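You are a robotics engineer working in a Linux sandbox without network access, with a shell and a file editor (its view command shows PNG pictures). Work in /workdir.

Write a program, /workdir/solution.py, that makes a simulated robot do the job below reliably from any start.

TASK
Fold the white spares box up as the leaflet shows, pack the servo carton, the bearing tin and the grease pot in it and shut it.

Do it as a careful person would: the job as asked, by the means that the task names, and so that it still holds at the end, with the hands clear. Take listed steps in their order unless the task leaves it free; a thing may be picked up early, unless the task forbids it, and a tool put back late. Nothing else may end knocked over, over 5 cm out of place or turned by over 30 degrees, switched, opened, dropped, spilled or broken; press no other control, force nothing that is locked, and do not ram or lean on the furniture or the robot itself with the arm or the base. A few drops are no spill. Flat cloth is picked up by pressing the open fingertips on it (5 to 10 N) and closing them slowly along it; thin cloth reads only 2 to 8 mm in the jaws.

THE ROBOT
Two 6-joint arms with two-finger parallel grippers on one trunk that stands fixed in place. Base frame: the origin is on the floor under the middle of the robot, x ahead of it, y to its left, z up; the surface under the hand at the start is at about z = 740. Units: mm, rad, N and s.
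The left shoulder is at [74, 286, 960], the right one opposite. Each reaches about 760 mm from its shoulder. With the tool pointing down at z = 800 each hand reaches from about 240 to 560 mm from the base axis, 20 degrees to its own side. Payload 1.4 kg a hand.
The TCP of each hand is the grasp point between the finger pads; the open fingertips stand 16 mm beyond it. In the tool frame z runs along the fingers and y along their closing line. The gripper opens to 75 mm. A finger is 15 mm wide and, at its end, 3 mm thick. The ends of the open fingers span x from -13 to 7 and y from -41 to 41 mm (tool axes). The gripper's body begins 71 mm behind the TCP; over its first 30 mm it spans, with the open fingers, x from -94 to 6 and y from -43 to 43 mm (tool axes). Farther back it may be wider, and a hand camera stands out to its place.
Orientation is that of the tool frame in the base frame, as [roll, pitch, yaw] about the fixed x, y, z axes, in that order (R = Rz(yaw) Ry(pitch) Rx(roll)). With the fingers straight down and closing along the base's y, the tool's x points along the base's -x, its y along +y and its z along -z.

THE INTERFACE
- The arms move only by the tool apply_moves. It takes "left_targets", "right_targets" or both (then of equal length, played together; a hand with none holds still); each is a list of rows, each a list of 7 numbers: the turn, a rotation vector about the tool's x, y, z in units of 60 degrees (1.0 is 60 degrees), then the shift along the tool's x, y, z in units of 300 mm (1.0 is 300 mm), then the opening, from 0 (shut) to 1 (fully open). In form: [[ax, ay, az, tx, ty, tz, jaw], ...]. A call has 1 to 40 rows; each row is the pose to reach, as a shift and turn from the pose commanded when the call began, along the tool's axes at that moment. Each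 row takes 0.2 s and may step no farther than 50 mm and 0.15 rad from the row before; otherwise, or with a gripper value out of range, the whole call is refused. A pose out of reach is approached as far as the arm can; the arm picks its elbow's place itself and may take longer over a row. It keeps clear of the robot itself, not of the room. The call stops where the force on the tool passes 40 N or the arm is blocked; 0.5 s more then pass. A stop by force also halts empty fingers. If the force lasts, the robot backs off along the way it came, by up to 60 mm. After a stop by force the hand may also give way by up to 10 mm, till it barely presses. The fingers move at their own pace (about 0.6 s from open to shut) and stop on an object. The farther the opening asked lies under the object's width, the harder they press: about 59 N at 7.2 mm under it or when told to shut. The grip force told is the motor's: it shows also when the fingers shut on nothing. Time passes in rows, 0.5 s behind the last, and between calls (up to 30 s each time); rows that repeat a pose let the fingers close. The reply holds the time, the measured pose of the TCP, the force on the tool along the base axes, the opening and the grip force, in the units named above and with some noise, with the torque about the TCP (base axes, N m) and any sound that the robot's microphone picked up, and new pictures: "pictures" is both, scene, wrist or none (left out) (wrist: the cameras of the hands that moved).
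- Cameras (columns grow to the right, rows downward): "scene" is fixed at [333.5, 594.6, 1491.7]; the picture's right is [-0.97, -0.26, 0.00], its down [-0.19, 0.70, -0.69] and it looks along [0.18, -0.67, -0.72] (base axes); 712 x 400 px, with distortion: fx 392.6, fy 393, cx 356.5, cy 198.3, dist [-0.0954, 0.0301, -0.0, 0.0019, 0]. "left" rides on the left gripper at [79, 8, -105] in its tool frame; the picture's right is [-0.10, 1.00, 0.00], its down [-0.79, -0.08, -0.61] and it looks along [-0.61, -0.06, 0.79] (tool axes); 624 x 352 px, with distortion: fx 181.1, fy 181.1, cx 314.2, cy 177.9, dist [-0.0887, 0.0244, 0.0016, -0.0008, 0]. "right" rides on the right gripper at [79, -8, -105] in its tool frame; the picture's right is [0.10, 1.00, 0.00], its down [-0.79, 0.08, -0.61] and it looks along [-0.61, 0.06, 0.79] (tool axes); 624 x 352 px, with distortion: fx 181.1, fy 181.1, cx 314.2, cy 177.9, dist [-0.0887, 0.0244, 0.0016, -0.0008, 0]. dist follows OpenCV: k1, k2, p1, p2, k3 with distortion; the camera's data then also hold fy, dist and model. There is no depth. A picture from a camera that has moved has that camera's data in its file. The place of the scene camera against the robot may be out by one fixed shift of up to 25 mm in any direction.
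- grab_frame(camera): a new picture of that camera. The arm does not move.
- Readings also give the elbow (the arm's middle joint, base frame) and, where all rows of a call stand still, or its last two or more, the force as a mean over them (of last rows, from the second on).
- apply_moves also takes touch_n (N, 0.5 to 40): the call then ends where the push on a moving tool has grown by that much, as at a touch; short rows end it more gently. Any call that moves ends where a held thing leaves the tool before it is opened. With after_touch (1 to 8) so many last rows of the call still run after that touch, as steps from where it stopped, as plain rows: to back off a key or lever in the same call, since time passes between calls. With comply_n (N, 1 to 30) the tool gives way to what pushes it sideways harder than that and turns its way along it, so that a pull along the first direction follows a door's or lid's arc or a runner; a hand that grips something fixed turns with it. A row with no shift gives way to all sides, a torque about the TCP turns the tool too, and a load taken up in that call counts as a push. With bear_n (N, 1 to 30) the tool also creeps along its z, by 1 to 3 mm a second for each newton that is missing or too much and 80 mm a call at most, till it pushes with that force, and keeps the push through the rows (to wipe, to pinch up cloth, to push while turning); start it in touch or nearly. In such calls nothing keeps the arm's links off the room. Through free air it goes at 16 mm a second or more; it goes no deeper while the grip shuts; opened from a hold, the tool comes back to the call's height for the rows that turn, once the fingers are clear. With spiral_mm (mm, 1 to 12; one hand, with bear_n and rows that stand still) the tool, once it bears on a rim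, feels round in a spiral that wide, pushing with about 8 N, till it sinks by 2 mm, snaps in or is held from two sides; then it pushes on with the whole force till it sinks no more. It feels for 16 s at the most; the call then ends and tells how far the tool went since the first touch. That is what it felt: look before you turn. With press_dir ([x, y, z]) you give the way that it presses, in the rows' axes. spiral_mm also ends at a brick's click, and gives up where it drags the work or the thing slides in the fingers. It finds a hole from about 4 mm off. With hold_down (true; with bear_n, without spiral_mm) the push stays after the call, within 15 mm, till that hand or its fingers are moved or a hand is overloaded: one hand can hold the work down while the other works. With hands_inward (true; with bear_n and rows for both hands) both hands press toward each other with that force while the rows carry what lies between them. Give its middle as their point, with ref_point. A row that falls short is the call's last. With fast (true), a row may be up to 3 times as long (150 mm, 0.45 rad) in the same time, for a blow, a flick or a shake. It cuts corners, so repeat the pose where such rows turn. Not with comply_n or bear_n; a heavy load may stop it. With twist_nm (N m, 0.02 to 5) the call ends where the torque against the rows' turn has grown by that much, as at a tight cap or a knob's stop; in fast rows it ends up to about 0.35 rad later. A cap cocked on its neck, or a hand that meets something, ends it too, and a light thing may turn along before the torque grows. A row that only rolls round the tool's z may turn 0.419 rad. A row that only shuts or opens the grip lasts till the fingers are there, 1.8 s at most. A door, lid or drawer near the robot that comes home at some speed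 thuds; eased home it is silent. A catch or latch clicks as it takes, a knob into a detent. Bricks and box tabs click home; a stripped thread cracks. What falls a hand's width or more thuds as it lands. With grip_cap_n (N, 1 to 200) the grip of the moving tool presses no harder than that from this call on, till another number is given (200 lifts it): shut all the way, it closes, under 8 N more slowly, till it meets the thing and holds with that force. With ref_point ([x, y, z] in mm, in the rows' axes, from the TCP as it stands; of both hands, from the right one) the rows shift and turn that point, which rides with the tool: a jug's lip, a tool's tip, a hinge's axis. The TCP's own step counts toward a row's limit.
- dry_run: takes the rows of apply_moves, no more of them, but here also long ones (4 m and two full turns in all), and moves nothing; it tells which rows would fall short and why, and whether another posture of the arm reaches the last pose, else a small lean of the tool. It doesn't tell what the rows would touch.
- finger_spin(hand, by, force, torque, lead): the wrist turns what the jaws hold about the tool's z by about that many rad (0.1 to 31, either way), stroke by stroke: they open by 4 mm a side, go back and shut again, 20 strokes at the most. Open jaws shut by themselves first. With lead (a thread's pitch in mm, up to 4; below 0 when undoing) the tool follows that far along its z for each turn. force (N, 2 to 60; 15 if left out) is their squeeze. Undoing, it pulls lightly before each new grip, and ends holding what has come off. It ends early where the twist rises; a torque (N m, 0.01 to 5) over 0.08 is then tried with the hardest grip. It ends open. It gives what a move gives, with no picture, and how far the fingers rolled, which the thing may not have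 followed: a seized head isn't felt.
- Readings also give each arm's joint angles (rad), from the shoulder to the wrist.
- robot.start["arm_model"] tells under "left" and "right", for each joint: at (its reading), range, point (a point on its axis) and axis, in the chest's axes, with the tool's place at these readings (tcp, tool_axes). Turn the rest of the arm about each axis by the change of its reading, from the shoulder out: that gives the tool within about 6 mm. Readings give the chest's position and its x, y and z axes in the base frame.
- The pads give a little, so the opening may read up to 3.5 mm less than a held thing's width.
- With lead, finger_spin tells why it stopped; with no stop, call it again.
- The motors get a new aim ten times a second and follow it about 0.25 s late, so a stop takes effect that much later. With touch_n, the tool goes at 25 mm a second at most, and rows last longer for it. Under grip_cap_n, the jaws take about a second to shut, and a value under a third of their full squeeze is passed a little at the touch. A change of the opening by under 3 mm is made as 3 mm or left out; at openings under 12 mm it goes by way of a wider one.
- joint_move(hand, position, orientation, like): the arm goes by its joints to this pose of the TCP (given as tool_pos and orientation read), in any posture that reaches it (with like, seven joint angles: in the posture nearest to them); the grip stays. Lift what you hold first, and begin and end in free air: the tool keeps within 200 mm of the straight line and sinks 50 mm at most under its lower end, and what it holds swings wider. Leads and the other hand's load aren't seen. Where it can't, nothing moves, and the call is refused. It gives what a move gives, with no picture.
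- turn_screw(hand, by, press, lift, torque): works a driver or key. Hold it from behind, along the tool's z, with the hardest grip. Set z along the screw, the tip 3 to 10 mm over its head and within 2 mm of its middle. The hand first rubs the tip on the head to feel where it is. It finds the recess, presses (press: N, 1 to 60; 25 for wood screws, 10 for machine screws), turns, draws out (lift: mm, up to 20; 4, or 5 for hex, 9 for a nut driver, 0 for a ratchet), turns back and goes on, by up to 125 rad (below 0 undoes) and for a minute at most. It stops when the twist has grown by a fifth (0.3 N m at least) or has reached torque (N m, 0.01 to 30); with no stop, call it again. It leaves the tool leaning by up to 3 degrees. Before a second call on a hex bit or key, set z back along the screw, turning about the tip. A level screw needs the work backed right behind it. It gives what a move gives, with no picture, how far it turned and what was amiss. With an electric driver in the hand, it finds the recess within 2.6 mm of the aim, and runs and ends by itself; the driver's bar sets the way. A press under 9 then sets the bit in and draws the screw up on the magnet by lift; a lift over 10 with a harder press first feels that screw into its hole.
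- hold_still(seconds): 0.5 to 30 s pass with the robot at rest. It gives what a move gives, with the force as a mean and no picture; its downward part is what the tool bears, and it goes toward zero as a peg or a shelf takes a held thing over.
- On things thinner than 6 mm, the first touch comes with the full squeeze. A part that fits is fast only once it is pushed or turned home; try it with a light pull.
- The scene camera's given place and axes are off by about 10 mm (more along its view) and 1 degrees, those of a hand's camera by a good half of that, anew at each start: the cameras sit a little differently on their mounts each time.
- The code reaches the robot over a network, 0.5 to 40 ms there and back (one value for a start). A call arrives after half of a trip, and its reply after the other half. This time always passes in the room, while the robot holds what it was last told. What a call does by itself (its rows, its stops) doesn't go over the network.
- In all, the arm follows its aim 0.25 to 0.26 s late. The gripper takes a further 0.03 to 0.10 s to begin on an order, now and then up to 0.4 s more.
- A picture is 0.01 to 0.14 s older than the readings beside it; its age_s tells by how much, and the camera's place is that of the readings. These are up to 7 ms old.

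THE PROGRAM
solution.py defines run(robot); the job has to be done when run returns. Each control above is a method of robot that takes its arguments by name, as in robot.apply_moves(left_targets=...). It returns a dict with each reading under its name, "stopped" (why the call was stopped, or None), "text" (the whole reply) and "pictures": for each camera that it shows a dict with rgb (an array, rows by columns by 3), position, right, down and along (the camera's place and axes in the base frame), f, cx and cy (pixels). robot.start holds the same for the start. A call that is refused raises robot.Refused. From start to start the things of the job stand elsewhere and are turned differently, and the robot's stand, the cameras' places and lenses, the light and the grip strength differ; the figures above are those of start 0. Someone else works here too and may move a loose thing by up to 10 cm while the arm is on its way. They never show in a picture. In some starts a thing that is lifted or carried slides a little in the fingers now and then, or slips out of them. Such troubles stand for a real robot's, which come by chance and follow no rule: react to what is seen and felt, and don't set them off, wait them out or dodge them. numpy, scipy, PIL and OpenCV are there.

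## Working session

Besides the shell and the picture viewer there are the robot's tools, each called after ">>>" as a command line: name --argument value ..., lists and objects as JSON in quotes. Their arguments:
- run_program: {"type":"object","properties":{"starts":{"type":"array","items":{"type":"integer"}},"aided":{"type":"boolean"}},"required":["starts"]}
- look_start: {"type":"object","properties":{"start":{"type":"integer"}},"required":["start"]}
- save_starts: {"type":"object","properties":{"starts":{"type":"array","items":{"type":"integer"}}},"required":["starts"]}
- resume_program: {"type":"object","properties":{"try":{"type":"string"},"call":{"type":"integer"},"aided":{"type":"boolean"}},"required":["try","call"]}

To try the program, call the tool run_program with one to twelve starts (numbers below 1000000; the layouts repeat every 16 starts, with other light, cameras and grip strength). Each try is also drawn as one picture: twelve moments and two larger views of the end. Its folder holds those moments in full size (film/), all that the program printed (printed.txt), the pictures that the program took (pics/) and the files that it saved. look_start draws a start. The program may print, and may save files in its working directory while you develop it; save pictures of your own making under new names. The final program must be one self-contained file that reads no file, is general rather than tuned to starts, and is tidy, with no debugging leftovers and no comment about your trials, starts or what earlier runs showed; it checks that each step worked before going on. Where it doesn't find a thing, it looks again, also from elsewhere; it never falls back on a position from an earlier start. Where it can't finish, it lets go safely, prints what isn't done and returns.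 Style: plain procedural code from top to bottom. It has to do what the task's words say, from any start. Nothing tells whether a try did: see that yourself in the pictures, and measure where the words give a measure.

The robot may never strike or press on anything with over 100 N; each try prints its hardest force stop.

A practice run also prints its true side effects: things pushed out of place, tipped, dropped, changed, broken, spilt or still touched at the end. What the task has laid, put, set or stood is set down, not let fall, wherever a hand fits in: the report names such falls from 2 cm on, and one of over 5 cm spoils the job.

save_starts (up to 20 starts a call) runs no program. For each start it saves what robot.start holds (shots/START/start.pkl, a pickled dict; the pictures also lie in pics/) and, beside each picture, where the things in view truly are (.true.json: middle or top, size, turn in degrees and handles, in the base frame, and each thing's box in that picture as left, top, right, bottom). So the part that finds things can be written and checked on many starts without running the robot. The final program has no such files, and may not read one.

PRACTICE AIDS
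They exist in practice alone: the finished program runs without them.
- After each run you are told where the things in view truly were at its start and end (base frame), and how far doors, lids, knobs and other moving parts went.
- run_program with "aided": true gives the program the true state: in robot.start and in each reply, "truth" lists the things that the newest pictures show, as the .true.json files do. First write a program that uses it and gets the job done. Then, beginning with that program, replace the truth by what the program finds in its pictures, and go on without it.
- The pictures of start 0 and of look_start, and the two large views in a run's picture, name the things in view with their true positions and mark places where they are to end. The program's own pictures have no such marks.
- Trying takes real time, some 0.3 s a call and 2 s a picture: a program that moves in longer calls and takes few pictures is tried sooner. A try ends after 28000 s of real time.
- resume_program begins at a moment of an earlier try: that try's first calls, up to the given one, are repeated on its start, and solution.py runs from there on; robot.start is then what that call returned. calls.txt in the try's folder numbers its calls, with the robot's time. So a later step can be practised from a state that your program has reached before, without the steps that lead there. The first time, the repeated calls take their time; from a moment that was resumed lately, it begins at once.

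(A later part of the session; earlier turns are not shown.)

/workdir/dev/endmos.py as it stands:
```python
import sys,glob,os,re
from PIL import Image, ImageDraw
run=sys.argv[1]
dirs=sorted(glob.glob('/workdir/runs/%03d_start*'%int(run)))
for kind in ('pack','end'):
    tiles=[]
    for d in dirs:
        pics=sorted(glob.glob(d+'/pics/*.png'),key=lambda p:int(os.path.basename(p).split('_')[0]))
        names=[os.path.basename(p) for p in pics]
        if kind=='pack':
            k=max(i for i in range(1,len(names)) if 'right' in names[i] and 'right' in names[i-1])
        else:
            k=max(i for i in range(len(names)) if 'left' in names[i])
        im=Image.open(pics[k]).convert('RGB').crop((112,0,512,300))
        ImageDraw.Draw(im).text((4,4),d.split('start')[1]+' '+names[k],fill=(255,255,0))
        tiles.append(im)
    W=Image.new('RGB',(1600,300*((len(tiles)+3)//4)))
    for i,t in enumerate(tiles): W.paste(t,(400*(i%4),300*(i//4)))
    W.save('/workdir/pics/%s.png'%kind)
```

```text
truly, at the start (base frame, mm): white spares box middle [337.0, 188.0, 741.0], turned -174.0 degrees; servo carton middle [273.0, -190.0, 750.0], turned -175.0 degrees; white spares box inside top [337.0, 186.0, 743.0], turned -174.0 degrees; bearing tin middle [467.0, -204.0, 749.0], turned 70.0 degrees; grease pot middle [190.0, -85.0, 750.0], turned 11.0 degrees; white spares box front wall middle [325.0, 287.0, 741.0], turned to -0.0 degrees (shut 90.0, open 0.0); white spares box left side middle [453.0, 201.0, 741.0], turned to 0.0 degrees (shut 90.0, open 0.0); white spares box back wall middle [348.0, 89.0, 741.0], turned to -0.0 degrees (shut 90.0, open 0.0); white spares box wall top middle [322.0, 316.0, 741.0], turned to -0.0 degrees (shut 90.0, open 0.0); white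 spares box right side middle [220.0, 175.0, 741.0], turned to 0.0 degrees (shut 90.0, open 0.0); white spares box left front ear middle [442.0, 301.0, 741.0], turned to -0.0 degrees (shut 90.0, open 0.0); white spares box inner wall middle [319.0, 344.0, 741.0], turned to -0.0 degrees (shut 90.0, open 0.0); white spares box right front ear middle [209.0, 274.0, 741.0], turned to -0.0 degrees (shut 90.0, open 0.0); white spares box left back ear middle [464.0, 103.0, 741.0], turned to 0.0 degrees (shut 90.0, open 0.0); white spares box right back ear middle [231.0, 76.0, 741.0], turned to 0.0 degrees (shut 90.0, open 0.0); white spares box right lid wing middle [253.0, -20.0, 741.0], turned to 0.0 degrees (shut 90.0, open 0.0)
truly, at the end (base frame, mm): white spares box left side middle [434.0, 107.0, 767.0], turned to 90.1 degrees (shut 90.0, open 0.0); white spares box right side middle [434.0, -76.0, 767.0], turned to 90.1 degrees (shut 90.0, open 0.0); white spares box wall top middle [363.0, 16.0, 793.0], turned to 83.1 degrees (shut 90.0, open 0.0); white spares box inner wall middle [367.0, 16.0, 768.0], turned to 96.0 degrees (shut 90.0, open 0.0); white spares box front wall middle [360.0, 16.0, 767.0], turned to 89.5 degrees (shut 90.0, open 0.0); white spares box lid middle [439.0, 16.0, 789.0], turned to 92.4 degrees (shut 90.0, open 0.0); leaflet middle [619.0, 115.0, 873.0], turned -91.0 degrees; taped cardboard box middle [710.0, -320.0, 800.0], turned -94.0 degrees; white spares box back wall middle [508.0, 16.0, 767.0], turned to 90.8 degrees (shut 90.0, open 0.0)
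truly, parts that move: white spares box front wall turns from 90 (shut) to 0 (open) degrees: -0 at the start, -0.2 to 91.1 on the way, 89.5 at the end; white spares box left side turns from 90 (shut) to 0 (open) degrees: 0 at the start, 0 to 139.3 on the way, 90.1 at the end; white spares box back wall turns from 90 (shut) to 0 (open) degrees: -0 at the start, -0.1 to 90.8 on the way, 90.8 at the end; white spares box wall top turns from 90 (shut) to 0 (open) degrees: -0 at the start, -0.1 to 97.4 on the way, 83.1 at the end; white spares box right side turns from 90 (shut) to 0 (open) degrees: 0 at the start, 0 to 141.2 on the way, 90.1 at the end; white spares box left front ear turns from 90 (shut) to 0 (open) degrees: -0 at the start, -9.6 to 148.8 on the way, 89.6 at the end; white spares box inner wall turns from 90 (shut) to 0 (open) degrees: -0 at the start, -0.3 to 107.9 on the way, 96 at the end; white spares box right front ear turns from 90 (shut) to 0 (open) degrees: -0 at the start, -13.6 to 149 on the way, 89.6 at the end
The box is folded, packed and shut.

start 323: the program ran to its end; ended at 1124 s after 694 calls; force stops 0; side effects: none; picture: runs/083_start323/film.png
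truly, at the start (base frame, mm): white spares box middle [336.0, 188.0, 741.0], turned -173.0 degrees; servo carton middle [274.0, -190.0, 750.0], turned -175.0 degrees; white spares box inside top [337.0, 186.0, 743.0], turned -173.0 degrees; bearing tin middle [467.0, -204.0, 749.0], turned 70.0 degrees; grease pot middle [190.0, -85.0, 750.0], turned 11.0 degrees; white spares box lid flap middle [369.0, -94.0, 741.0], turned to 0.0 degrees (shut 90.0, open 0.0); white spares box right lid wing middle [253.0, -20.0, 741.0], turned to 0.0 degrees (shut 90.0, open 0.0); white spares box lid middle [358.0, -5.0, 741.0], turned to 0.0 degrees (shut 90.0, open 0.0); white spares box back wall middle [348.0, 89.0, 741.0], turned to -0.0 degrees (shut 90.0, open 0.0); white spares box right back ear middle [231.0, 76.0, 741.0], turned to 0.0 degrees (shut 90.0, open 0.0); white spares box right side middle [220.0, 175.0, 741.0], turned to 0.0 degrees (shut 90.0, open 0.0); white spares box left lid wing middle [464.0, 4.0, 741.0], turned to 0.0 degrees (shut 90.0, open 0.0); white spares box left back ear middle [464.0, 103.0, 741.0], turned to 0.0 degrees (shut 90.0, open 0.0); white spares box left side middle [453.0, 201.0, 741.0], turned to 0.0 degrees (shut 90.0, open 0.0); white spares box front wall middle [325.0, 287.0, 741.0], turned to -0.0 degrees (shut 90.0, open 0.0); white spares box right front ear middle [209.0, 274.0, 741.0], turned to -0.0 degrees (shut 90.0, open 0.0)
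truly, at the end (base frame, mm): white spares box left side middle [431.0, 101.0, 767.0], turned to 90.0 degrees (shut 90.0, open 0.0); white spares box right side middle [432.0, -82.0, 767.0], turned to 90.0 degrees (shut 90.0, open 0.0); white spares box wall top middle [360.0, 9.0, 793.0], turned to 82.4 degrees (shut 90.0, open 0.0); white spares box inner wall middle [364.0, 9.0, 768.0], turned to 96.7 degrees (shut 90.0, open 0.0); white spares box front wall middle [357.0, 9.0, 767.0], turned to 89.5 degrees (shut 90.0, open 0.0); white spares box lid middle [436.0, 9.0, 789.0], turned to 92.3 degrees (shut 90.0, open 0.0); leaflet middle [624.0, 114.0, 873.0], turned -91.0 degrees; taped cardboard box middle [717.0, -320.0, 800.0], turned -93.0 degrees; white spares box back wall middle [505.0, 10.0, 767.0], turned to 90.7 degrees (shut 90.0, open 0.0)
truly, parts that move: white spares box lid flap turns from 90 (shut) to 0 (open) degrees: 0 at the start, 0 to 168.2 on the way, 99.3 at the end; white spares box right lid wing turns from 90 (shut) to 0 (open) degrees: 0 at the start, 0 to 94.8 on the way, 88 at the end; white spares box lid turns from 90 (shut) to 0 (open) degrees: 0 at the start, -0.3 to 92.3 on the way, 92.3 at the end; white spares box back wall turns from 90 (shut) to 0 (open) degrees: -0 at the start, -0.1 to 90.7 on the way, 90.7 at the end; white spares box right back ear turns from 90 (shut) to 0 (open) degrees: 0 at the start, -9.2 to 172 on the way, 98.2 at the end; white spares box right side turns from 90 (shut) to 0 (open) degrees: 0 at the start, 0 to 139.1 on the way, 90 at the end; white spares box left lid wing turns from 90 (shut) to 0 (open) degrees: 0 at the start, 0 to 90.8 on the way, 88 at the end; white spares box left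 back ear turns from 90 (shut) to 0 (open) degrees: 0 at the start, -11.6 to 172 on the way, 98.3 at the end
The box is folded, packed and shut.

start 251: the program ran to its end; ended at 1080 s after 666 calls; force stops 1, the hardest at 40 N; side effects: none; picture: runs/083_start251/film.png
truly, at the start (base frame, mm): white spares box middle [417.0, 243.0, 741.0], turned 165.0 degrees; servo carton middle [337.0, -155.0, 750.0], turned 55.0 degrees; white spares box inside top [416.0, 242.0, 743.0], turned 165.0 degrees; bearing tin middle [254.0, -87.0, 749.0], turned 87.0 degrees; grease pot middle [475.0, -170.0, 750.0], turned -22.0 degrees; white spares box right side middle [304.0, 274.0, 741.0], turned to 0.0 degrees (shut 90.0, open 0.0); white spares box lid flap middle [342.0, -31.0, 741.0], turned to 0.0 degrees (shut 90.0, open 0.0); white spares box front wall middle [443.0, 340.0, 741.0], turned to -0.0 degrees (shut 90.0, open 0.0); white spares box back wall middle [390.0, 147.0, 741.0], turned to -0.0 degrees (shut 90.0, open 0.0); white spares box right front ear middle [330.0, 371.0, 741.0], turned to -0.0 degrees (shut 90.0, open 0.0); white spares box wall top middle [450.0, 368.0, 741.0], turned to -0.0 degrees (shut 90.0, open 0.0); white spares box right back ear middle [278.0, 178.0, 741.0], turned to 0.0 degrees (shut 90.0, open 0.0); white spares box right lid wing middle [262.0, 81.0, 741.0], turned to 0.0 degrees (shut 90.0, open 0.0); white spares box inner wall middle [458.0, 395.0, 741.0], turned to -0.0 degrees (shut 90.0, open 0.0); white spares box lid middle [366.0, 56.0, 741.0], turned to 0.0 degrees (shut 90.0, open 0.0); white spares box left side middle [530.0, 213.0, 741.0], turned to 0.0 degrees (shut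 90.0, open 0.0)
truly, at the end (base frame, mm): white spares box inside top [461.0, 12.0, 743.0], turned -89.0 degrees; white spares box left side middle [458.0, 104.0, 767.0], turned to 89.8 degrees (shut 90.0, open 0.0); white spares box right side middle [462.0, -79.0, 767.0], turned to 89.8 degrees (shut 90.0, open 0.0); white spares box wall top middle [389.0, 11.0, 793.0], turned to 82.9 degrees (shut 90.0, open 0.0); white spares box front wall middle [385.0, 11.0, 767.0], turned to 89.5 degrees (shut 90.0, open 0.0); white spares box inner wall middle [393.0, 11.0, 768.0], turned to 96.3 degrees (shut 90.0, open 0.0); white spares box lid middle [464.0, 13.0, 789.0], turned to 92.6 degrees (shut 90.0, open 0.0); white spares box back wall middle [534.0, 14.0, 767.0], turned to 90.6 degrees (shut 90.0, open 0.0); leaflet middle [709.0, 102.0, 873.0], turned -108.0 degrees
truly, parts that move: white spares box right side turns from 90 (shut) to 0 (open) degrees: 0 at the start, 0 to 140.4 on the way, 89.8 at the end; white spares box lid flap turns from 90 (shut) to 0 (open) degrees: 0 at the start, 0 to 170.9 on the way, 101.5 at the end; white spares box front wall turns from 90 (shut) to 0 (open) degrees: -0 at the start, -0.2 to 91.1 on the way, 89.5 at the end; white spares box back wall turns from 90 (shut) to 0 (open) degrees: -0 at the start, -1.1 to 90.8 on the way, 90.6 at the end; white spares box right front ear turns from 90 (shut) to 0 (open) degrees: -0 at the start, -12.1 to 149.4 on the way, 89.6 at the end; white spares box wall top turns from 90 (shut) to 0 (open) degrees: -0 at the start, -0.1 to 102.4 on the way, 82.9 at the end; white spares box right back ear turns from 90 (shut) to 0 (open) degrees: 0 at the start, -12.1 to 172 on the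 way, 94.6 at the end; white spares box right lid wing turns from 90 (shut) to 0 (open) degrees: 0 at the start, 0 to 97.4 on the way, 88 at the end
While trying to raise the front: a move ended early: stopped in row 10 (left hand): the force on the tool passed its limit at 40 N (the readings are from after the stop); the commanded pose is now the measured one
The box is folded, packed and shut.

start 267: the program ran to its end; ended at 1090 s after 698 calls; force stops 0; side effects: none; picture: runs/083_start267/film.png
truly, at the start (base frame, mm): white spares box middle [417.0, 243.0, 741.0], turned 165.0 degrees; servo carton middle [337.0, -155.0, 750.0], turned 55.0 degrees; white spares box inside top [416.0, 242.0, 743.0], turned 165.0 degrees; bearing tin middle [254.0, -87.0, 749.0], turned 87.0 degrees; grease pot middle [475.0, -170.0, 750.0], turned -22.0 degrees; white spares box lid flap middle [342.0, -31.0, 741.0], turned to 0.0 degrees (shut 90.0, open 0.0); white spares box right lid wing middle [262.0, 81.0, 741.0], turned to 0.0 degrees (shut 90.0, open 0.0); white spares box lid middle [366.0, 56.0, 741.0], turned to 0.0 degrees (shut 90.0, open 0.0); white spares box right back ear middle [278.0, 178.0, 741.0], turned to 0.0 degrees (shut 90.0, open 0.0); white spares box back wall middle [390.0, 147.0, 741.0], turned to -0.0 degrees (shut 90.0, open 0.0); white spares box right side middle [304.0, 274.0, 741.0], turned to 0.0 degrees (shut 90.0, open 0.0); white spares box left lid wing middle [468.0, 25.0, 741.0], turned to 0.0 degrees (shut 90.0, open 0.0); white spares box right front ear middle [330.0, 371.0, 741.0], turned to -0.0 degrees (shut 90.0, open 0.0); white spares box left back ear middle [504.0, 117.0, 741.0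], turned to 0.0 degrees (shut 90.0, open 0.0); white spares box front wall middle [443.0, 340.0, 741.0], turned to -0.0 degrees (shut 90.0, open 0.0); white spares box left side middle [530.0, 213.0, 741.0], turned to 0.0 degrees (shut 90.0, open 0.0)
truly, at the end (base frame, mm): white spares box left side middle [455.0, 105.0, 767.0], turned to 90.0 degrees (shut 90.0, open 0.0); white spares box right side middle [461.0, -77.0, 767.0], turned to 90.0 degrees (shut 90.0, open 0.0); white spares box wall top middle [387.0, 12.0, 793.0], turned to 82.3 degrees (shut 90.0, open 0.0); white spares box front wall middle [384.0, 12.0, 767.0], turned to 89.5 degrees (shut 90.0, open 0.0); white spares box inner wall middle [391.0, 12.0, 768.0], turned to 96.8 degrees (shut 90.0, open 0.0); white spares box lid middle [462.0, 14.0, 789.0], turned to 92.3 degrees (shut 90.0, open 0.0); white spares box back wall middle [532.0, 16.0, 767.0], turned to 90.7 degrees (shut 90.0, open 0.0); leaflet middle [709.0, 102.0, 873.0], turned -108.0 degrees
truly, parts that move: white spares box lid flap turns from 90 (shut) to 0 (open) degrees: 0 at the start, 0 to 168.9 on the way, 99.1 at the end; white spares box right lid wing turns from 90 (shut) to 0 (open) degrees: 0 at the start, 0 to 95.5 on the way, 88 at the end; white spares box lid turns from 90 (shut) to 0 (open) degrees: 0 at the start, -0.2 to 92.3 on the way, 92.3 at the end; white spares box right back ear turns from 90 (shut) to 0 (open) degrees: 0 at the start, -11.8 to 172 on the way, 98.3 at the end; white spares box back wall turns from 90 (shut) to 0 (open) degrees: -0 at the start, -0.1 to 90.8 on the way, 90.7 at the end; white spares box right side turns from 90 (shut) to 0 (open) degrees: 0 at the start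, 0 to 140.3 on the way, 90 at the end; white spares box left lid wing turns from 90 (shut) to 0 (open) degrees: 0 at the start, -0.5 to 89.9 on the way, 88 at the end; white spares box right front ear turns from 90 (shut) to 0 (open) degrees: -0 at the start, -11.9 to 149.2 on the way, 89.6 at the end
While trying to lay the flat box ready: the hand cameras do not show the fingertips
The box is folded, packed and shut.

start 239: the program ran to its end; ended at 1027 s after 630 calls; force stops 0; side effects: none; picture: runs/083_start239/film.png
truly, at the start (base frame, mm): white spares box middle [308.0, 181.0, 741.0], turned 18.0 degrees; servo carton middle [425.0, -84.0, 750.0], turned 88.0 degrees; white spares box inside top [307.0, 183.0, 743.0], turned 18.0 degrees; bearing tin middle [365.0, -207.0, 749.0], turned 128.0 degrees; grease pot middle [451.0, -208.0, 750.0], turned 78.0 degrees; white spares box inner wall middle [356.0, 32.0, 741.0], turned to -0.0 degrees (shut 90.0, open 0.0); white spares box wall top middle [347.0, 59.0, 741.0], turned to -0.0 degrees (shut 90.0, open 0.0); white spares box left front ear middle [227.0, 50.0, 741.0], turned to -0.0 degrees (shut 90.0, open 0.0); white spares box front wall middle [338.0, 86.0, 741.0], turned to -0.0 degrees (shut 90.0, open 0.0); white spares box left side middle [196.0, 145.0, 741.0], turned to 0.0 degrees (shut 90.0, open 0.0); white spares box back wall middle [277.0, 276.0, 741.0], turned to -0.0 degrees (shut 90.0, open 0.0); white spares box right side middle [419.0, 217.0, 741.0], turned to 0.0 degrees (shut 90.0, open 0.0); white spares box left back ear middle [166.0, 239.0, 741.0], turned to 0.0 degrees (shut 90.0, open 0.0); white spares box right front ear middle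 [450.0, 122.0, 741.0], turned to -0.0 degrees (shut 90.0, open 0.0); white spares box right back ear middle [388.0, 311.0, 741.0], turned to 0.0 degrees (shut 90.0, open 0.0); white spares box lid middle [248.0, 366.0, 741.0], turned to -0.0 degrees (shut 90.0, open 0.0)
truly, at the end (base frame, mm): white spares box middle [437.0, -14.0, 741.0], turned -93.0 degrees; white spares box right side middle [432.0, -105.0, 767.0], turned to 90.0 degrees (shut 90.0, open 0.0); white spares box left side middle [442.0, 77.0, 767.0], turned to 90.0 degrees (shut 90.0, open 0.0); white spares box left front ear middle [370.0, 52.0, 767.0], turned to 89.6 degrees (shut 90.0, open 0.0); leaflet middle [649.0, 170.0, 873.0], turned -92.0 degrees; white spares box wall top middle [366.0, -10.0, 793.0], turned to 82.6 degrees (shut 90.0, open 0.0); white spares box front wall middle [363.0, -10.0, 767.0], turned to 89.5 degrees (shut 90.0, open 0.0); white spares box inner wall middle [370.0, -10.0, 768.0], turned to 96.5 degrees (shut 90.0, open 0.0); white spares box lid flap middle [378.0, -11.0, 764.0], turned to 101.4 degrees (shut 90.0, open 0.0); white spares box lid middle [442.0, -14.0, 789.0], turned to 92.5 degrees (shut 90.0, open 0.0); white spares box back wall middle [511.0, -18.0, 767.0], turned to 90.7 degrees (shut 90.0, open 0.0)
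truly, parts that move: white spares box inner wall turns from 90 (shut) to 0 (open) degrees: -0 at the start, -0 to 108.5 on the way, 96.5 at the end; white spares box wall top turns from 90 (shut) to 0 (open) degrees: -0 at the start, -0.1 to 97 on the way, 82.6 at the end; white spares box left front ear turns from 90 (shut) to 0 (open) degrees: -0 at the start, -13.1 to 149 on the way, 89.6 at the end; white spares box front wall turns from 90 (shut) to 0 (open) degrees: -0 at the start, -0.2 to 91.4 on the way, 89.5 at the end; white spares box left side turns from 90 (shut) to 0 (open) degrees: 0 at the start, 0 to 140.9 on the way, 90 at the end; white spares box back wall turns from 90 (shut) to 0 (open) degrees: -0 at the start, -0.1 to 90.7 on the way, 90.7 at the end; white spares box right side turns from 90 (shut) to 0 (open) degrees: 0 at the start, 0 to 138.8 on the way, 90 at the end; white spares box left back ear turns from 90 (shut) to 0 (open) degrees: 0 at the start, -13 to 172 on the way, 97.9 at the end
The box is folded, packed and shut.

start 234: the program ran to its end; ended at 1066 s after 656 calls; force stops 0; side effects: none; picture: runs/083_start234/film.png
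truly, at the start (base frame, mm): white spares box middle [320.0, 136.0, 741.0], turned 31.0 degrees; servo carton middle [342.0, -252.0, 750.0], turned -135.0 degrees; white spares box inside top [320.0, 138.0, 743.0], turned 31.0 degrees; bearing tin middle [257.0, -127.0, 749.0], turned -80.0 degrees; grease pot middle [465.0, -140.0, 750.0], turned -166.0 degrees; white spares box left side middle [220.0, 76.0, 741.0], turned to 0.0 degrees (shut 90.0, open 0.0); white spares box left front ear middle [272.0, -10.0, 741.0], turned to -0.0 degrees (shut 90.0, open 0.0); white spares box inner wall middle [402.0, 2.0, 741.0], turned to -0.0 degrees (shut 90.0, open 0.0); white spares box front wall middle [372.0, 51.0, 741.0], turned to -0.0 degrees (shut 90.0, open 0.0); white spares box left back ear middle [169.0, 160.0, 741.0], turned to 0.0 degrees (shut 90.0, open 0.0); white spares box wall top middle [387.0, 27.0, 741.0], turned to -0.0 degrees (shut 90.0, open 0.0); white spares box back wall middle [269.0, 222.0, 741.0], turned to -0.0 degrees (shut 90.0, open 0.0); white spares box right side middle [421.0, 197.0, 741.0], turned to -0.0 degrees (shut 90.0, open 0.0); white spares box right front ear middle [472.0, 112.0, 741.0], turned to -0.0 degrees (shut 90.0, open 0.0); white spares box left lid wing middle [127.0, 250.0, 741.0], turned to 0.0 degrees (shut 90.0, open 0.0); white spares box lid middle [219.0, 302.0, 741.0], turned to -0.0 degrees (shut 90.0, open 0.0)
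truly, at the end (base frame, mm): white spares box middle [440.0, -16.0, 741.0], turned -94.0 degrees; white spares box right side middle [434.0, -107.0, 767.0], turned to 90.1 degrees (shut 90.0, open 0.0); white spares box left side middle [446.0, 75.0, 767.0], turned to 90.1 degrees (shut 90.0, open 0.0); white spares box wall top middle [369.0, -12.0, 793.0], turned to 83.3 degrees (shut 90.0, open 0.0); white spares box front wall middle [366.0, -11.0, 767.0], turned to 89.5 degrees (shut 90.0, open 0.0); white spares box inner wall middle [373.0, -12.0, 768.0], turned to 95.9 degrees (shut 90.0, open 0.0); white spares box lid flap middle [382.0, -12.0, 764.0], turned to 103.1 degrees (shut 90.0, open 0.0); white spares box lid middle [444.0, -16.0, 789.0], turned to 92.5 degrees (shut 90.0, open 0.0); leaflet middle [687.0, 205.0, 873.0], turned -96.0 degrees; white spares box back wall middle [514.0, -21.0, 767.0], turned to 90.8 degrees (shut 90.0, open 0.0)
truly, parts that move: white spares box left side turns from 90 (shut) to 0 (open) degrees: 0 at the start, 0 to 141.1 on the way, 90.1 at the end; white spares box left front ear turns from 90 (shut) to 0 (open) degrees: -0 at the start, -13.5 to 147 on the way, 89.6 at the end; white spares box inner wall turns from 90 (shut) to 0 (open) degrees: -0 at the start, -0 to 108.3 on the way, 95.9 at the end; white spares box front wall turns from 90 (shut) to 0 (open) degrees: -0 at the start, -0.2 to 91 on the way, 89.5 at the end; white spares box left back ear turns from 90 (shut) to 0 (open) degrees: 0 at the start, -13.5 to 172 on the way, 99.6 at the end; white spares box wall top turns from 90 (shut) to 0 (open) degrees: -0 at the start, -0.1 to 96.9 on the way, 83.3 at the end; white spares box back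 wall turns from 90 (shut) to 0 (open) degrees: -0 at the start, -0.2 to 90.8 on the way, 90.8 at the end; white spares box right side turns from 90 (shut) to 0 (open) degrees: -0 at the start, -0 to 139.3 on the way, 90.1 at the end
The box is folded, packed and shut.

start 232: the program ran to its end; ended at 1059 s after 667 calls; force stops 0; side effects: none; picture: runs/083_start232/film.png
truly, at the start (base frame, mm): white spares box middle [400.0, 97.0, 741.0], turned 35.0 degrees; servo carton middle [304.0, -236.0, 750.0], turned -103.0 degrees; white spares box inside top [399.0, 98.0, 743.0], turned 35.0 degrees; bearing tin middle [241.0, -132.0, 749.0], turned -80.0 degrees; grease pot middle [447.0, -189.0, 750.0], turned 170.0 degrees; white spares box left side middle [304.0, 30.0, 741.0], turned to 0.0 degrees (shut 90.0, open 0.0); white spares box left back ear middle [247.0, 112.0, 741.0], turned to 0.0 degrees (shut 90.0, open 0.0); white spares box back wall middle [343.0, 179.0, 741.0], turned to -0.0 degrees (shut 90.0, open 0.0); white spares box left front ear middle [361.0, -52.0, 741.0], turned to -0.0 degrees (shut 90.0, open 0.0); white spares box left lid wing middle [200.0, 198.0, 741.0], turned to 0.0 degrees (shut 90.0, open 0.0); white spares box lid middle [289.0, 256.0, 741.0], turned to -0.0 degrees (shut 90.0, open 0.0); white spares box front wall middle [457.0, 15.0, 741.0], turned to -0.0 degrees (shut 90.0, open 0.0); white spares box wall top middle [473.0, -9.0, 741.0], turned to -0.0 degrees (shut 90.0, open 0.0); white spares box inner wall middle [489.0, -32.0, 741.0], turned to -0.0 degrees (shut 90.0, open 0.0); white spares box right side middle [496.0, 163.0, 741.0], turned to -0.0 degrees (shut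 90.0, open 0.0); white spares box right back ear middle [440.0, 245.0, 741.0], turned to 0.0 degrees (shut 90.0, open 0.0)
truly, at the end (base frame, mm): white spares box middle [465.0, -24.0, 741.0], turned -97.0 degrees; white spares box right side middle [454.0, -115.0, 767.0], turned to 90.0 degrees (shut 90.0, open 0.0); white spares box left front ear middle [402.0, 46.0, 767.0], turned to 89.6 degrees (shut 90.0, open 0.0); white spares box left side middle [475.0, 67.0, 767.0], turned to 90.0 degrees (shut 90.0, open 0.0); white spares box wall top middle [394.0, -15.0, 793.0], turned to 81.7 degrees (shut 90.0, open 0.0); white spares box inner wall middle [398.0, -16.0, 768.0], turned to 97.4 degrees (shut 90.0, open 0.0); white spares box front wall middle [391.0, -15.0, 767.0], turned to 89.5 degrees (shut 90.0, open 0.0); white spares box lid flap middle [406.0, -17.0, 764.0], turned to 100.4 degrees (shut 90.0, open 0.0); white spares box lid middle [469.0, -24.0, 789.0], turned to 92.4 degrees (shut 90.0, open 0.0); white spares box back wall middle [538.0, -32.0, 767.0], turned to 90.7 degrees (shut 90.0, open 0.0); leaflet middle [738.0, 145.0, 873.0], turned -89.0 degrees
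truly, parts that move: white spares box left side turns from 90 (shut) to 0 (open) degrees: 0 at the start, 0 to 139.2 on the way, 90 at the end; white spares box left back ear turns from 90 (shut) to 0 (open) degrees: 0 at the start, -9.5 to 172 on the way, 98.3 at the end; white spares box back wall turns from 90 (shut) to 0 (open) degrees: -0 at the start, -0.1 to 90.8 on the way, 90.7 at the end; white spares box left front ear turns from 90 (shut) to 0 (open) degrees: -0 at the start, -9.6 to 147.8 on the way, 89.6 at the end; white spares box left lid wing turns from 90 (shut) to 0 (open) degrees: 0 at the start, -0.4 to 91.6 on the way, 88 at the end; white spares box lid turns from 90 (shut) to 0 (open) degrees: -0 at the start, -0.4 to 92.4 on the way, 92.4 at the end; white spares box front wall turns from 90 (shut) to 0 (open) degrees: -0 at the start, -0.2 to 91.2 on the way, 89.5 at the end; white spares box wall top turns from 90 (shut) to 0 (open) degrees: -0 at the start, -0.1 to 97.3 on the way, 81.7 at the end
The box is folded, packed and shut.

start 236: the program ran to its end; ended at 1028 s after 642 calls; force stops 0; side effects: none; picture: runs/083_start236/film.png
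truly, at the start (base frame, mm): white spares box middle [438.0, 121.0, 741.0], turned -4.0 degrees; servo carton middle [333.0, -188.0, 750.0], turned 3.0 degrees; white spares box inside top [438.0, 123.0, 743.0], turned -4.0 degrees; bearing tin middle [474.0, -195.0, 749.0], turned 97.0 degrees; grease pot middle [477.0, -122.0, 750.0], turned -127.0 degrees; white spares box left front ear middle [314.0, 29.0, 741.0], turned to -0.0 degrees (shut 90.0, open 0.0); white spares box left side middle [321.0, 129.0, 741.0], turned to 0.0 degrees (shut 90.0, open 0.0); white spares box inner wall middle [427.0, -36.0, 741.0], turned to -0.0 degrees (shut 90.0, open 0.0); white spares box wall top middle [429.0, -7.0, 741.0], turned to -0.0 degrees (shut 90.0, open 0.0); white spares box left back ear middle [328.0, 228.0, 741.0], turned to 0.0 degrees (shut 90.0, open 0.0); white spares box front wall middle [431.0, 21.0, 741.0], turned to -0.0 degrees (shut 90.0, open 0.0); white spares box back wall middle [445.0, 220.0, 741.0], turned to -0.0 degrees (shut 90.0, open 0.0); white spares box right front ear middle [547.0, 13.0, 741.0], turned to -0.0 degrees (shut 90.0, open 0.0); white spares box left lid wing middle [345.0, 325.0, 741.0], turned to 0.0 degrees (shut 90.0, open 0.0); white spares box right side middle [554.0, 113.0, 741.0], turned to 0.0 degrees (shut 90.0, open 0.0); white spares box lid middle [451.0, 315.0, 741.0], turned to 0.0 degrees (shut 90.0, open 0.0)
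truly, at the end (base frame, mm): white spares box middle [436.0, -10.0, 741.0], turned -92.0 degrees; white spares box right side middle [432.0, -102.0, 767.0], turned to 90.1 degrees (shut 90.0, open 0.0); white spares box left side middle [439.0, 81.0, 767.0], turned to 90.1 degrees (shut 90.0, open 0.0); white spares box wall top middle [365.0, -8.0, 793.0], turned to 82.2 degrees (shut 90.0, open 0.0); white spares box front wall middle [362.0, -7.0, 767.0], turned to 89.5 degrees (shut 90.0, open 0.0); white spares box inner wall middle [369.0, -8.0, 768.0], turned to 96.9 degrees (shut 90.0, open 0.0); white spares box lid flap middle [377.0, -8.0, 764.0], turned to 101.7 degrees (shut 90.0, open 0.0); white spares box lid middle [440.0, -10.0, 789.0], turned to 92.4 degrees (shut 90.0, open 0.0); white spares box back wall middle [510.0, -13.0, 767.0], turned to 90.8 degrees (shut 90.0, open 0.0)
truly, parts that move: white spares box left front ear turns from 90 (shut) to 0 (open) degrees: -0 at the start, -8.3 to 148.1 on the way, 89.6 at the end; white spares box left side turns from 90 (shut) to 0 (open) degrees: 0 at the start, 0 to 138.6 on the way, 90.1 at the end; white spares box inner wall turns from 90 (shut) to 0 (open) degrees: -0 at the start, -0 to 108.7 on the way, 96.9 at the end; white spares box wall top turns from 90 (shut) to 0 (open) degrees: -0 at the start, -0.1 to 97.3 on the way, 82.2 at the end; white spares box left back ear turns from 90 (shut) to 0 (open) degrees: 0 at the start, -8.3 to 172 on the way, 99.8 at the end; white spares box front wall turns from 90 (shut) to 0 (open) degrees: -0 at the start, -0.7 to 90.5 on the way, 89.5 at the end; white spares box back wall turns from 90 (shut) to 0 (open) degrees: -0 at the start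, -0.1 to 90.8 on the way, 90.8 at the end; white spares box right front ear turns from 90 (shut) to 0 (open) degrees: -0 at the start, -11.1 to 149.5 on the way, 89.6 at the end
While trying to pack the parts: a move ended early: stopped in row 8 (right hand): the held thing left the tool; the commanded pose is now the measured one
The box is folded, packed and shut.

start 247: the program ran to its end; ended at 1038 s after 644 calls; force stops 1, the hardest at 40 N; side effects: none; picture: runs/083_start247/film.png
truly, at the start (base frame, mm): white spares box middle [290.0, 185.0, 741.0], turned -12.0 degrees; servo carton middle [476.0, -71.0, 750.0], turned 76.0 degrees; white spares box inside top [291.0, 187.0, 743.0], turned -12.0 degrees; bearing tin middle [482.0, -259.0, 749.0], turned 123.0 degrees; grease pot middle [361.0, -94.0, 750.0], turned -64.0 degrees; white spares box front wall middle [269.0, 88.0, 741.0], turned to -0.0 degrees (shut 90.0, open 0.0); white spares box wall top middle [263.0, 59.0, 741.0], turned to -0.0 degrees (shut 90.0, open 0.0); white spares box right front ear middle [384.0, 63.0, 741.0], turned to -0.0 degrees (shut 90.0, open 0.0); white spares box right side middle [405.0, 160.0, 741.0], turned to 0.0 degrees (shut 90.0, open 0.0); white spares box inner wall middle [257.0, 32.0, 741.0], turned to -0.0 degrees (shut 90.0, open 0.0); white spares box left front ear middle [155.0, 112.0, 741.0], turned to -0.0 degrees (shut 90.0, open 0.0); white spares box back wall middle [311.0, 283.0, 741.0], turned to -0.0 degrees (shut 90.0, open 0.0); white spares box left side middle [176.0, 210.0, 741.0], turned to -0.0 degrees (shut 90.0, open 0.0); white spares box right back ear middle [425.0, 258.0, 741.0],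 turned to 0.0 degrees (shut 90.0, open 0.0); white spares box left back ear middle [197.0, 307.0, 741.0], turned to 0.0 degrees (shut 90.0, open 0.0); white spares box lid middle [331.0, 375.0, 741.0], turned to 0.0 degrees (shut 90.0, open 0.0)
truly, at the end (base frame, mm): white spares box middle [449.0, -1.0, 741.0], turned -91.0 degrees; white spares box right side middle [449.0, -92.0, 767.0], turned to 89.8 degrees (shut 90.0, open 0.0); white spares box left side middle [450.0, 91.0, 767.0], turned to 89.8 degrees (shut 90.0, open 0.0); white spares box wall top middle [378.0, 0.0, 793.0], turned to 82.1 degrees (shut 90.0, open 0.0); white spares box front wall middle [375.0, 0.0, 767.0], turned to 89.5 degrees (shut 90.0, open 0.0); white spares box inner wall middle [382.0, 0.0, 768.0], turned to 97.1 degrees (shut 90.0, open 0.0); white spares box lid flap middle [391.0, 0.0, 764.0], turned to 102.4 degrees (shut 90.0, open 0.0); white spares box lid middle [454.0, -1.0, 789.0], turned to 92.7 degrees (shut 90.0, open 0.0); white spares box back wall middle [523.0, -2.0, 767.0], turned to 90.6 degrees (shut 90.0, open 0.0); taped cardboard box middle [760.0, -320.0, 800.0], turned -94.0 degrees
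truly, parts that move: white spares box front wall turns from 90 (shut) to 0 (open) degrees: -0 at the start, -0.2 to 90.5 on the way, 89.5 at the end; white spares box wall top turns from 90 (shut) to 0 (open) degrees: -0 at the start, -0.1 to 97.1 on the way, 82.1 at the end; white spares box right front ear turns from 90 (shut) to 0 (open) degrees: -0 at the start, -8.9 to 140.2 on the way, 89.6 at the end; white spares box right side turns from 90 (shut) to 0 (open) degrees: 0 at the start, 0 to 138.9 on the way, 89.8 at the end; white spares box inner wall turns from 90 (shut) to 0 (open) degrees: -0 at the start, -0.7 to 107.7 on the way, 97.1 at the end; white spares box left front ear turns from 90 (shut) to 0 (open) degrees: -0 at the start, -5 to 147.1 on the way, 89.6 at the end; white spares box back wall turns from 90 (shut) to 0 (open) degrees: -0 at the start, -0.1 to 90.6 on the way, 90.6 at the end; white spares box left side turns from 90 (shut) to 0 (open) degrees: -0 at the start, -0 to 137 on the way, 89.8 at the end
While trying to move the grease pot aside: a move ended early: stopped in row 2 (right hand): the force on the tool passed its limit at 40 N (the readings are from after the stop); the commanded pose is now the measured one
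The box is folded, packed and shut.
```

```bash
cd /workdir; python3 dev/endmos.py 83; cmp solution.py final_v3.py && echo same; grep -n "#" solution.py | cut -c1-150; grep -nE "open\(|import |truth|pickle|print\(" solution.py | cut -c1-140; grep -n "def find_fingertips" -A 42 solution.py
```

```text
same
31:# Per part: length, width, and the heights between which it has its colour.
34:# What the program knows: the robot, the arms' state and the filter's estimate.
42:# ---------------------------------------------------------------- geometry
108:# Places in the filter's state.  An arm has joint offsets, joint sag, its camera's mount and a fresh error per picture.
140:# -------------------------------------------------------------- kinematics
252:# ------------------------------------------------------------------ motion
253:# A pose is (fingertips' middle, tool axes, jaw opening, force that the tips exert).
402:# ------------------------------------------------------------------ cameras
487:# ------------------------------------------------- following the card's edges
736:# ------------------------------------------------- finding things on the table
897:# ---------------------------------------------------------- poses about the box
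898:# These are given in the box frame with x away from the robot while the box lies flat.  Where
899:# the lid points to the right, everything is mirrored and the hands change roles.
1054:# ------------------------------------------------------- looking and checking
1131:# --------------------------------------------------------------- getting ready
1264:# -------------------------------------------------------------- the three parts
1360:        # The box may have been moved, so the way back leads over its lid.
1437:# -------------------------------------------------------------- folding the body
1519:    # Close to the chest, the hand is turned away from it.
1657:            # The front wall is kept low, or it would swing up in place of the crease.
1716:        # With the inner wall eased, the ears slip out from under it.
1833:# ------------------------------------------------------------------- the lid
1995:    # The hands need room between the box and the robot's chest, so the box is pushed out first.
2012:        # Jaws that are forced open tell that the inner fingers are caught on the flap's edges.
2020:    # Only the outer fingers go aside, so far that wings which spring out again cannot catch between the jaws.
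2063:# -------------------------------------------------------------------- the job
7:import re
9:import cv2
10:import numpy as np
11:from scipy.ndimage import gaussian_filter1d
12:from scipy.optimize import least_squares
13:from scipy.spatial.transform import Rotation
757:def footprint(place, eye=None):
775:        shape = footprint(place, eye)
789:    card[i - 90:i + 91, j - 90:j + 91] &= 1 - cv2.dilate(footprint(S["x"][PLACE]), np.ones((7, 7)))
1020:        print("While trying to %s: %s" % (aim, trouble))
2141:        print("The box is folded, packed and shut.")
2144:        print("Gave up: %s.  Not done: %s." % (trouble, ", ".join(aim for aim, _ in jobs)))
857:def find_fingertips(shot):
858-    """Pixels of the two open fingertips in a hand camera's picture, or None."""
859-    place, axes = S["mount"][shot["camera"]]
860-    red, tips = shot["smooth"][..., 0], []
861-    for side in (-1, 1):
862-        u, v = np.round(project(shot, (place, axes), vec(4.5, side * 38.5, 0))).astype(int)
863-        patch = cv2.resize(red[v - 22:v + 38, u - 24:u + 24], None, fx=4, fy=4, interpolation=cv2.INTER_LINEAR)
864-        dark, light = np.percentile(patch[-40:], 12), np.percentile(patch[:80], 30)
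865-        if light < 1.6 * dark:
866-            return None
867-        _, labels, stats, _ = cv2.connectedComponentsWithStats((patch < (dark + light) / 2).astype(np.uint8))
868-        if len(stats) < 2:
869-            return None
870-        rows, columns = np.nonzero(labels == 1 + np.argmax(stats[1:, cv2.CC_STAT_AREA]))
871-        end = columns[rows < rows.min() + 8]
872-        if rows.min() < 8 or np.ptp(end) > 36:
873-            return None
874-        tips.append(((end.mean() + 0.5) / 4 - 0.5 + u - 24, rows.min() / 4 - 0.5 + v - 22))
875-    return np.array(tips)
876-
877-
878-def fit_mount(shot, tips):
879-    """Correct a hand camera's mount so that the open fingertips are where it sees them."""
880-    hand = shot["camera"]
881-    k, (place, axes) = ARM[hand] + 12, S["mount"][hand]
882-    ends = np.array([vec(4.5, side * (shot["jaws"][hand] / 2 + 1.2), 0) for side in (-1, 1)])
883-
884-    def seen(x):
885-        return project(shot, (place + x[k:k + 3], rot(x[k + 3:k + 6]) @ axes), ends).ravel()
886-
887-    prior, x, cov = S["x"], S["x"].copy(), S["cov"]
888-    for _ in range(3):
889-        jac = np.zeros((4, STATES))
890-        for i in range(k, k + 6):
891-            jac[:, i] = (seen(x + 1e-4 * np.eye(STATES)[i]) - seen(x)) / 1e-4
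892-        gain = cov @ jac.T @ np.linalg.inv(jac @ cov @ jac.T + np.diag([0.3, 0.6, 0.3, 0.6]) ** 2)
893-        x = prior + gain @ (tips.ravel() - seen(x) + jac @ (x - prior))
894-    S["x"], S["cov"] = x, cov - gain @ jac @ cov
895-
896-
897-# ---------------------------------------------------------- poses about the box
898-# These are given in the box frame with x away from the robot while the box lies flat.  Where
899-# the lid points to the right, everything is mirrored and the hands change roles.
```

View /workdir/pics/pack.png

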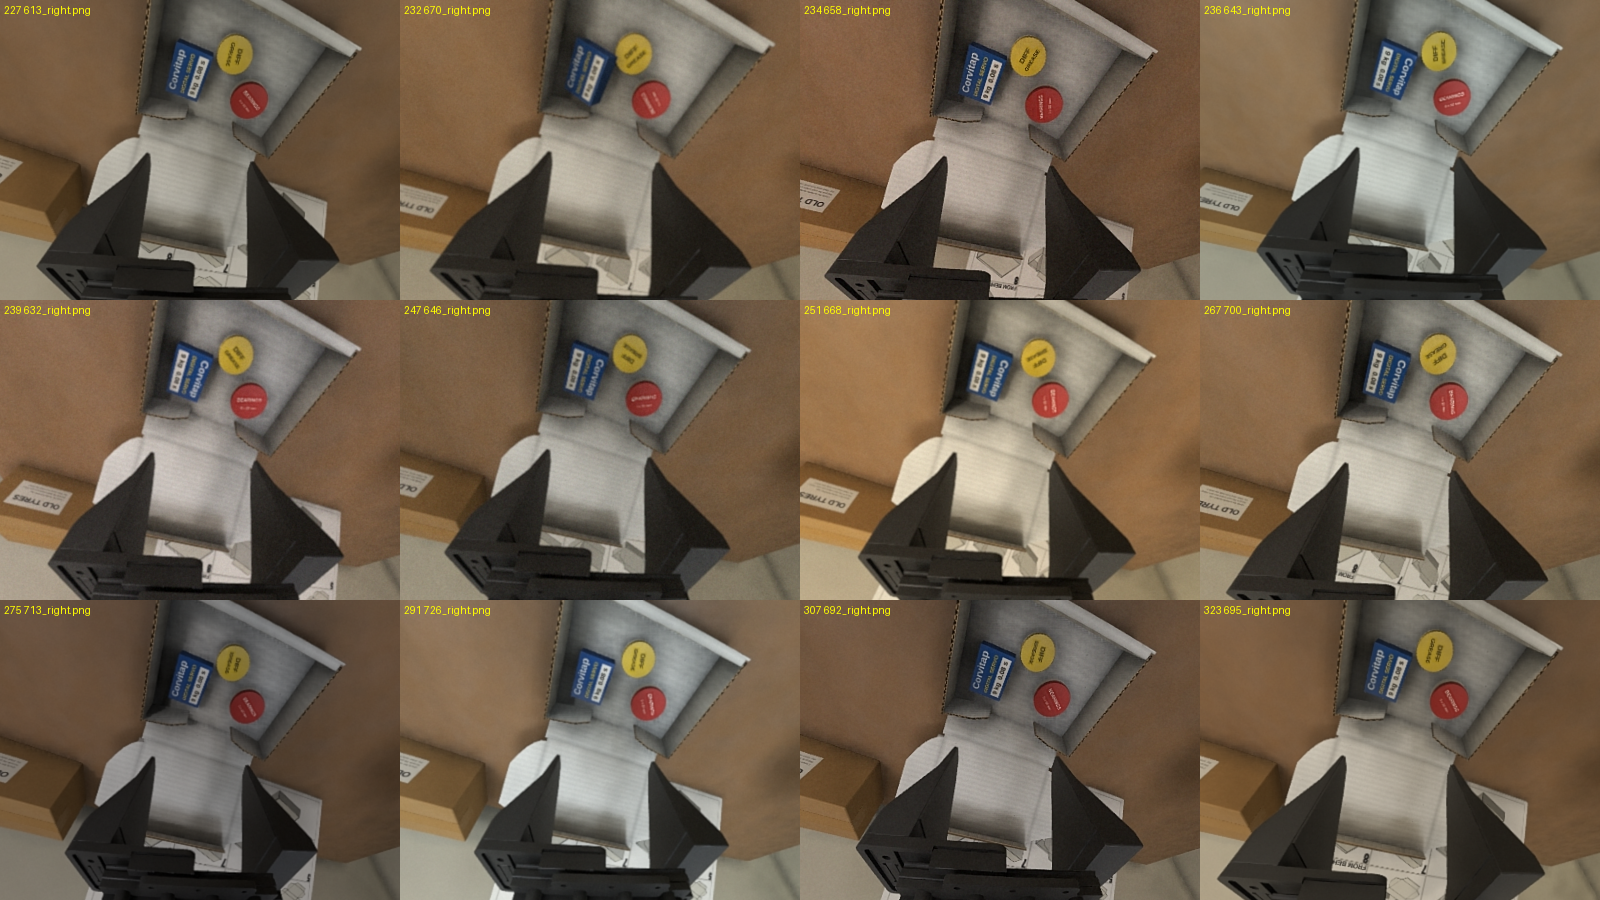

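View /workdir/pics/end.png

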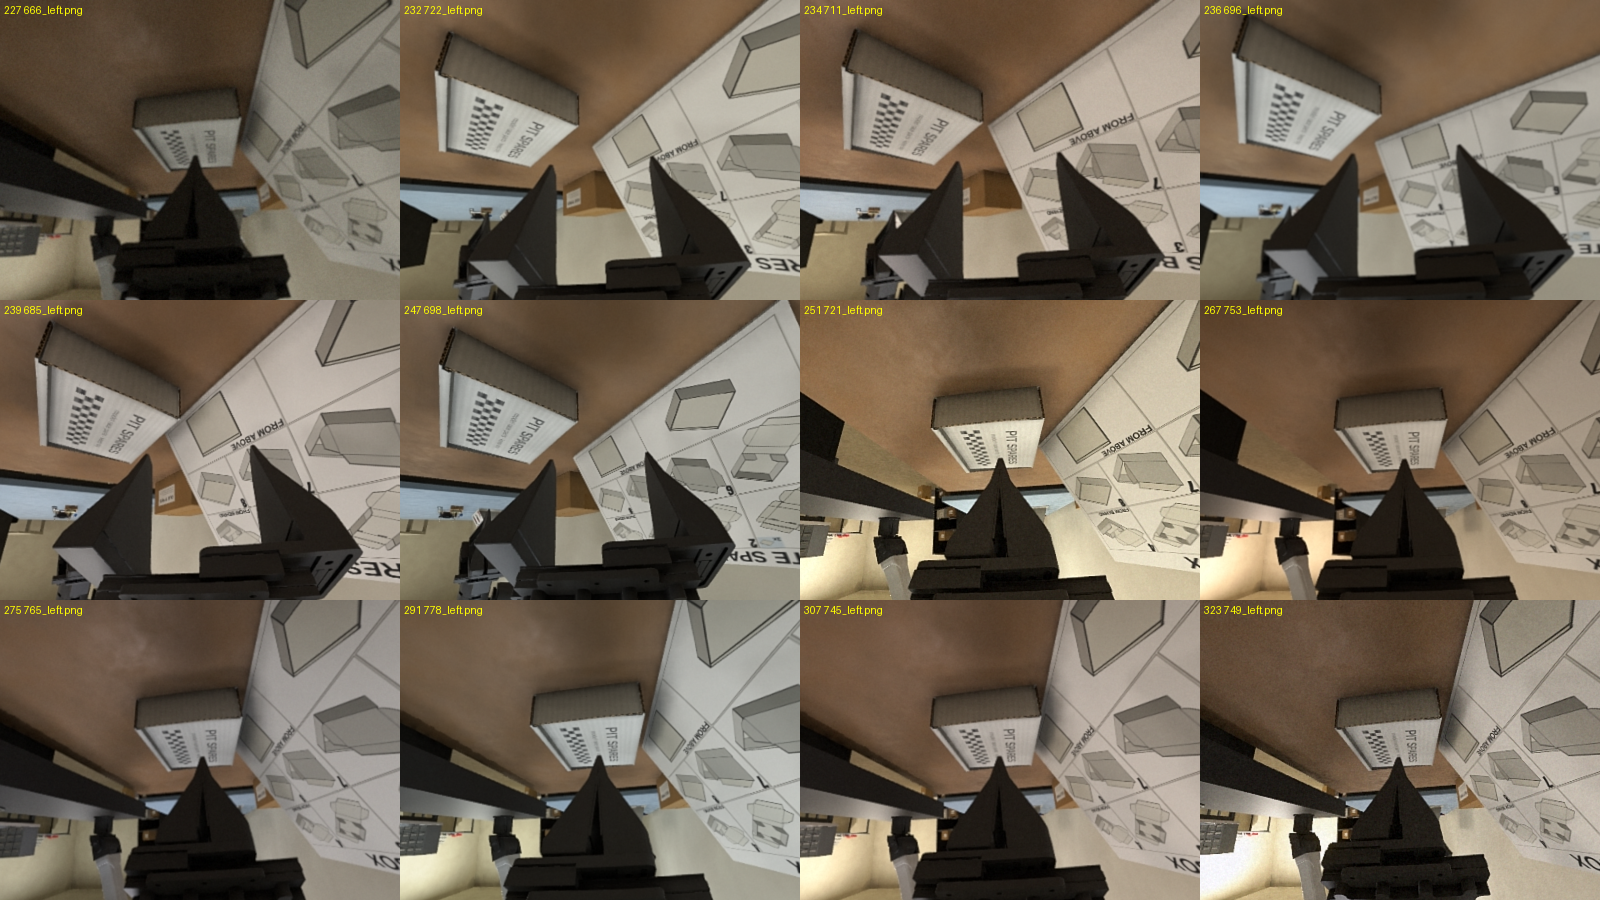

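```bash
cd /workdir && cmp solution.py final_v3.py && echo same_as_tested && wc -l solution.py && python3 -m py_compile solution.py && echo compiles && grep -nE "open\(|pickle|truth|imwrite|\.save\(|np\.load|json" solution.py; grep -nE "^(import|from) " solution.py; grep -niE "#.*(start [0-9]|trial|run [0-9]|earlier run|debug|todo)" solution.py; ls -t | head -20
```

```text
same_as_tested
2144 solution.py
compiles
7:import re
9:import cv2
10:import numpy as np
11:from scipy.ndimage import gaussian_filter1d
12:from scipy.optimize import least_squares
13:from scipy.spatial.transform import Rotation
__pycache__
runs
final_v3.py
solution.py
dev
shots
pics
final_v2.py
final_v1.py
src
final.py
s.py
rs.py
o.sh
mk.sh
start0
```

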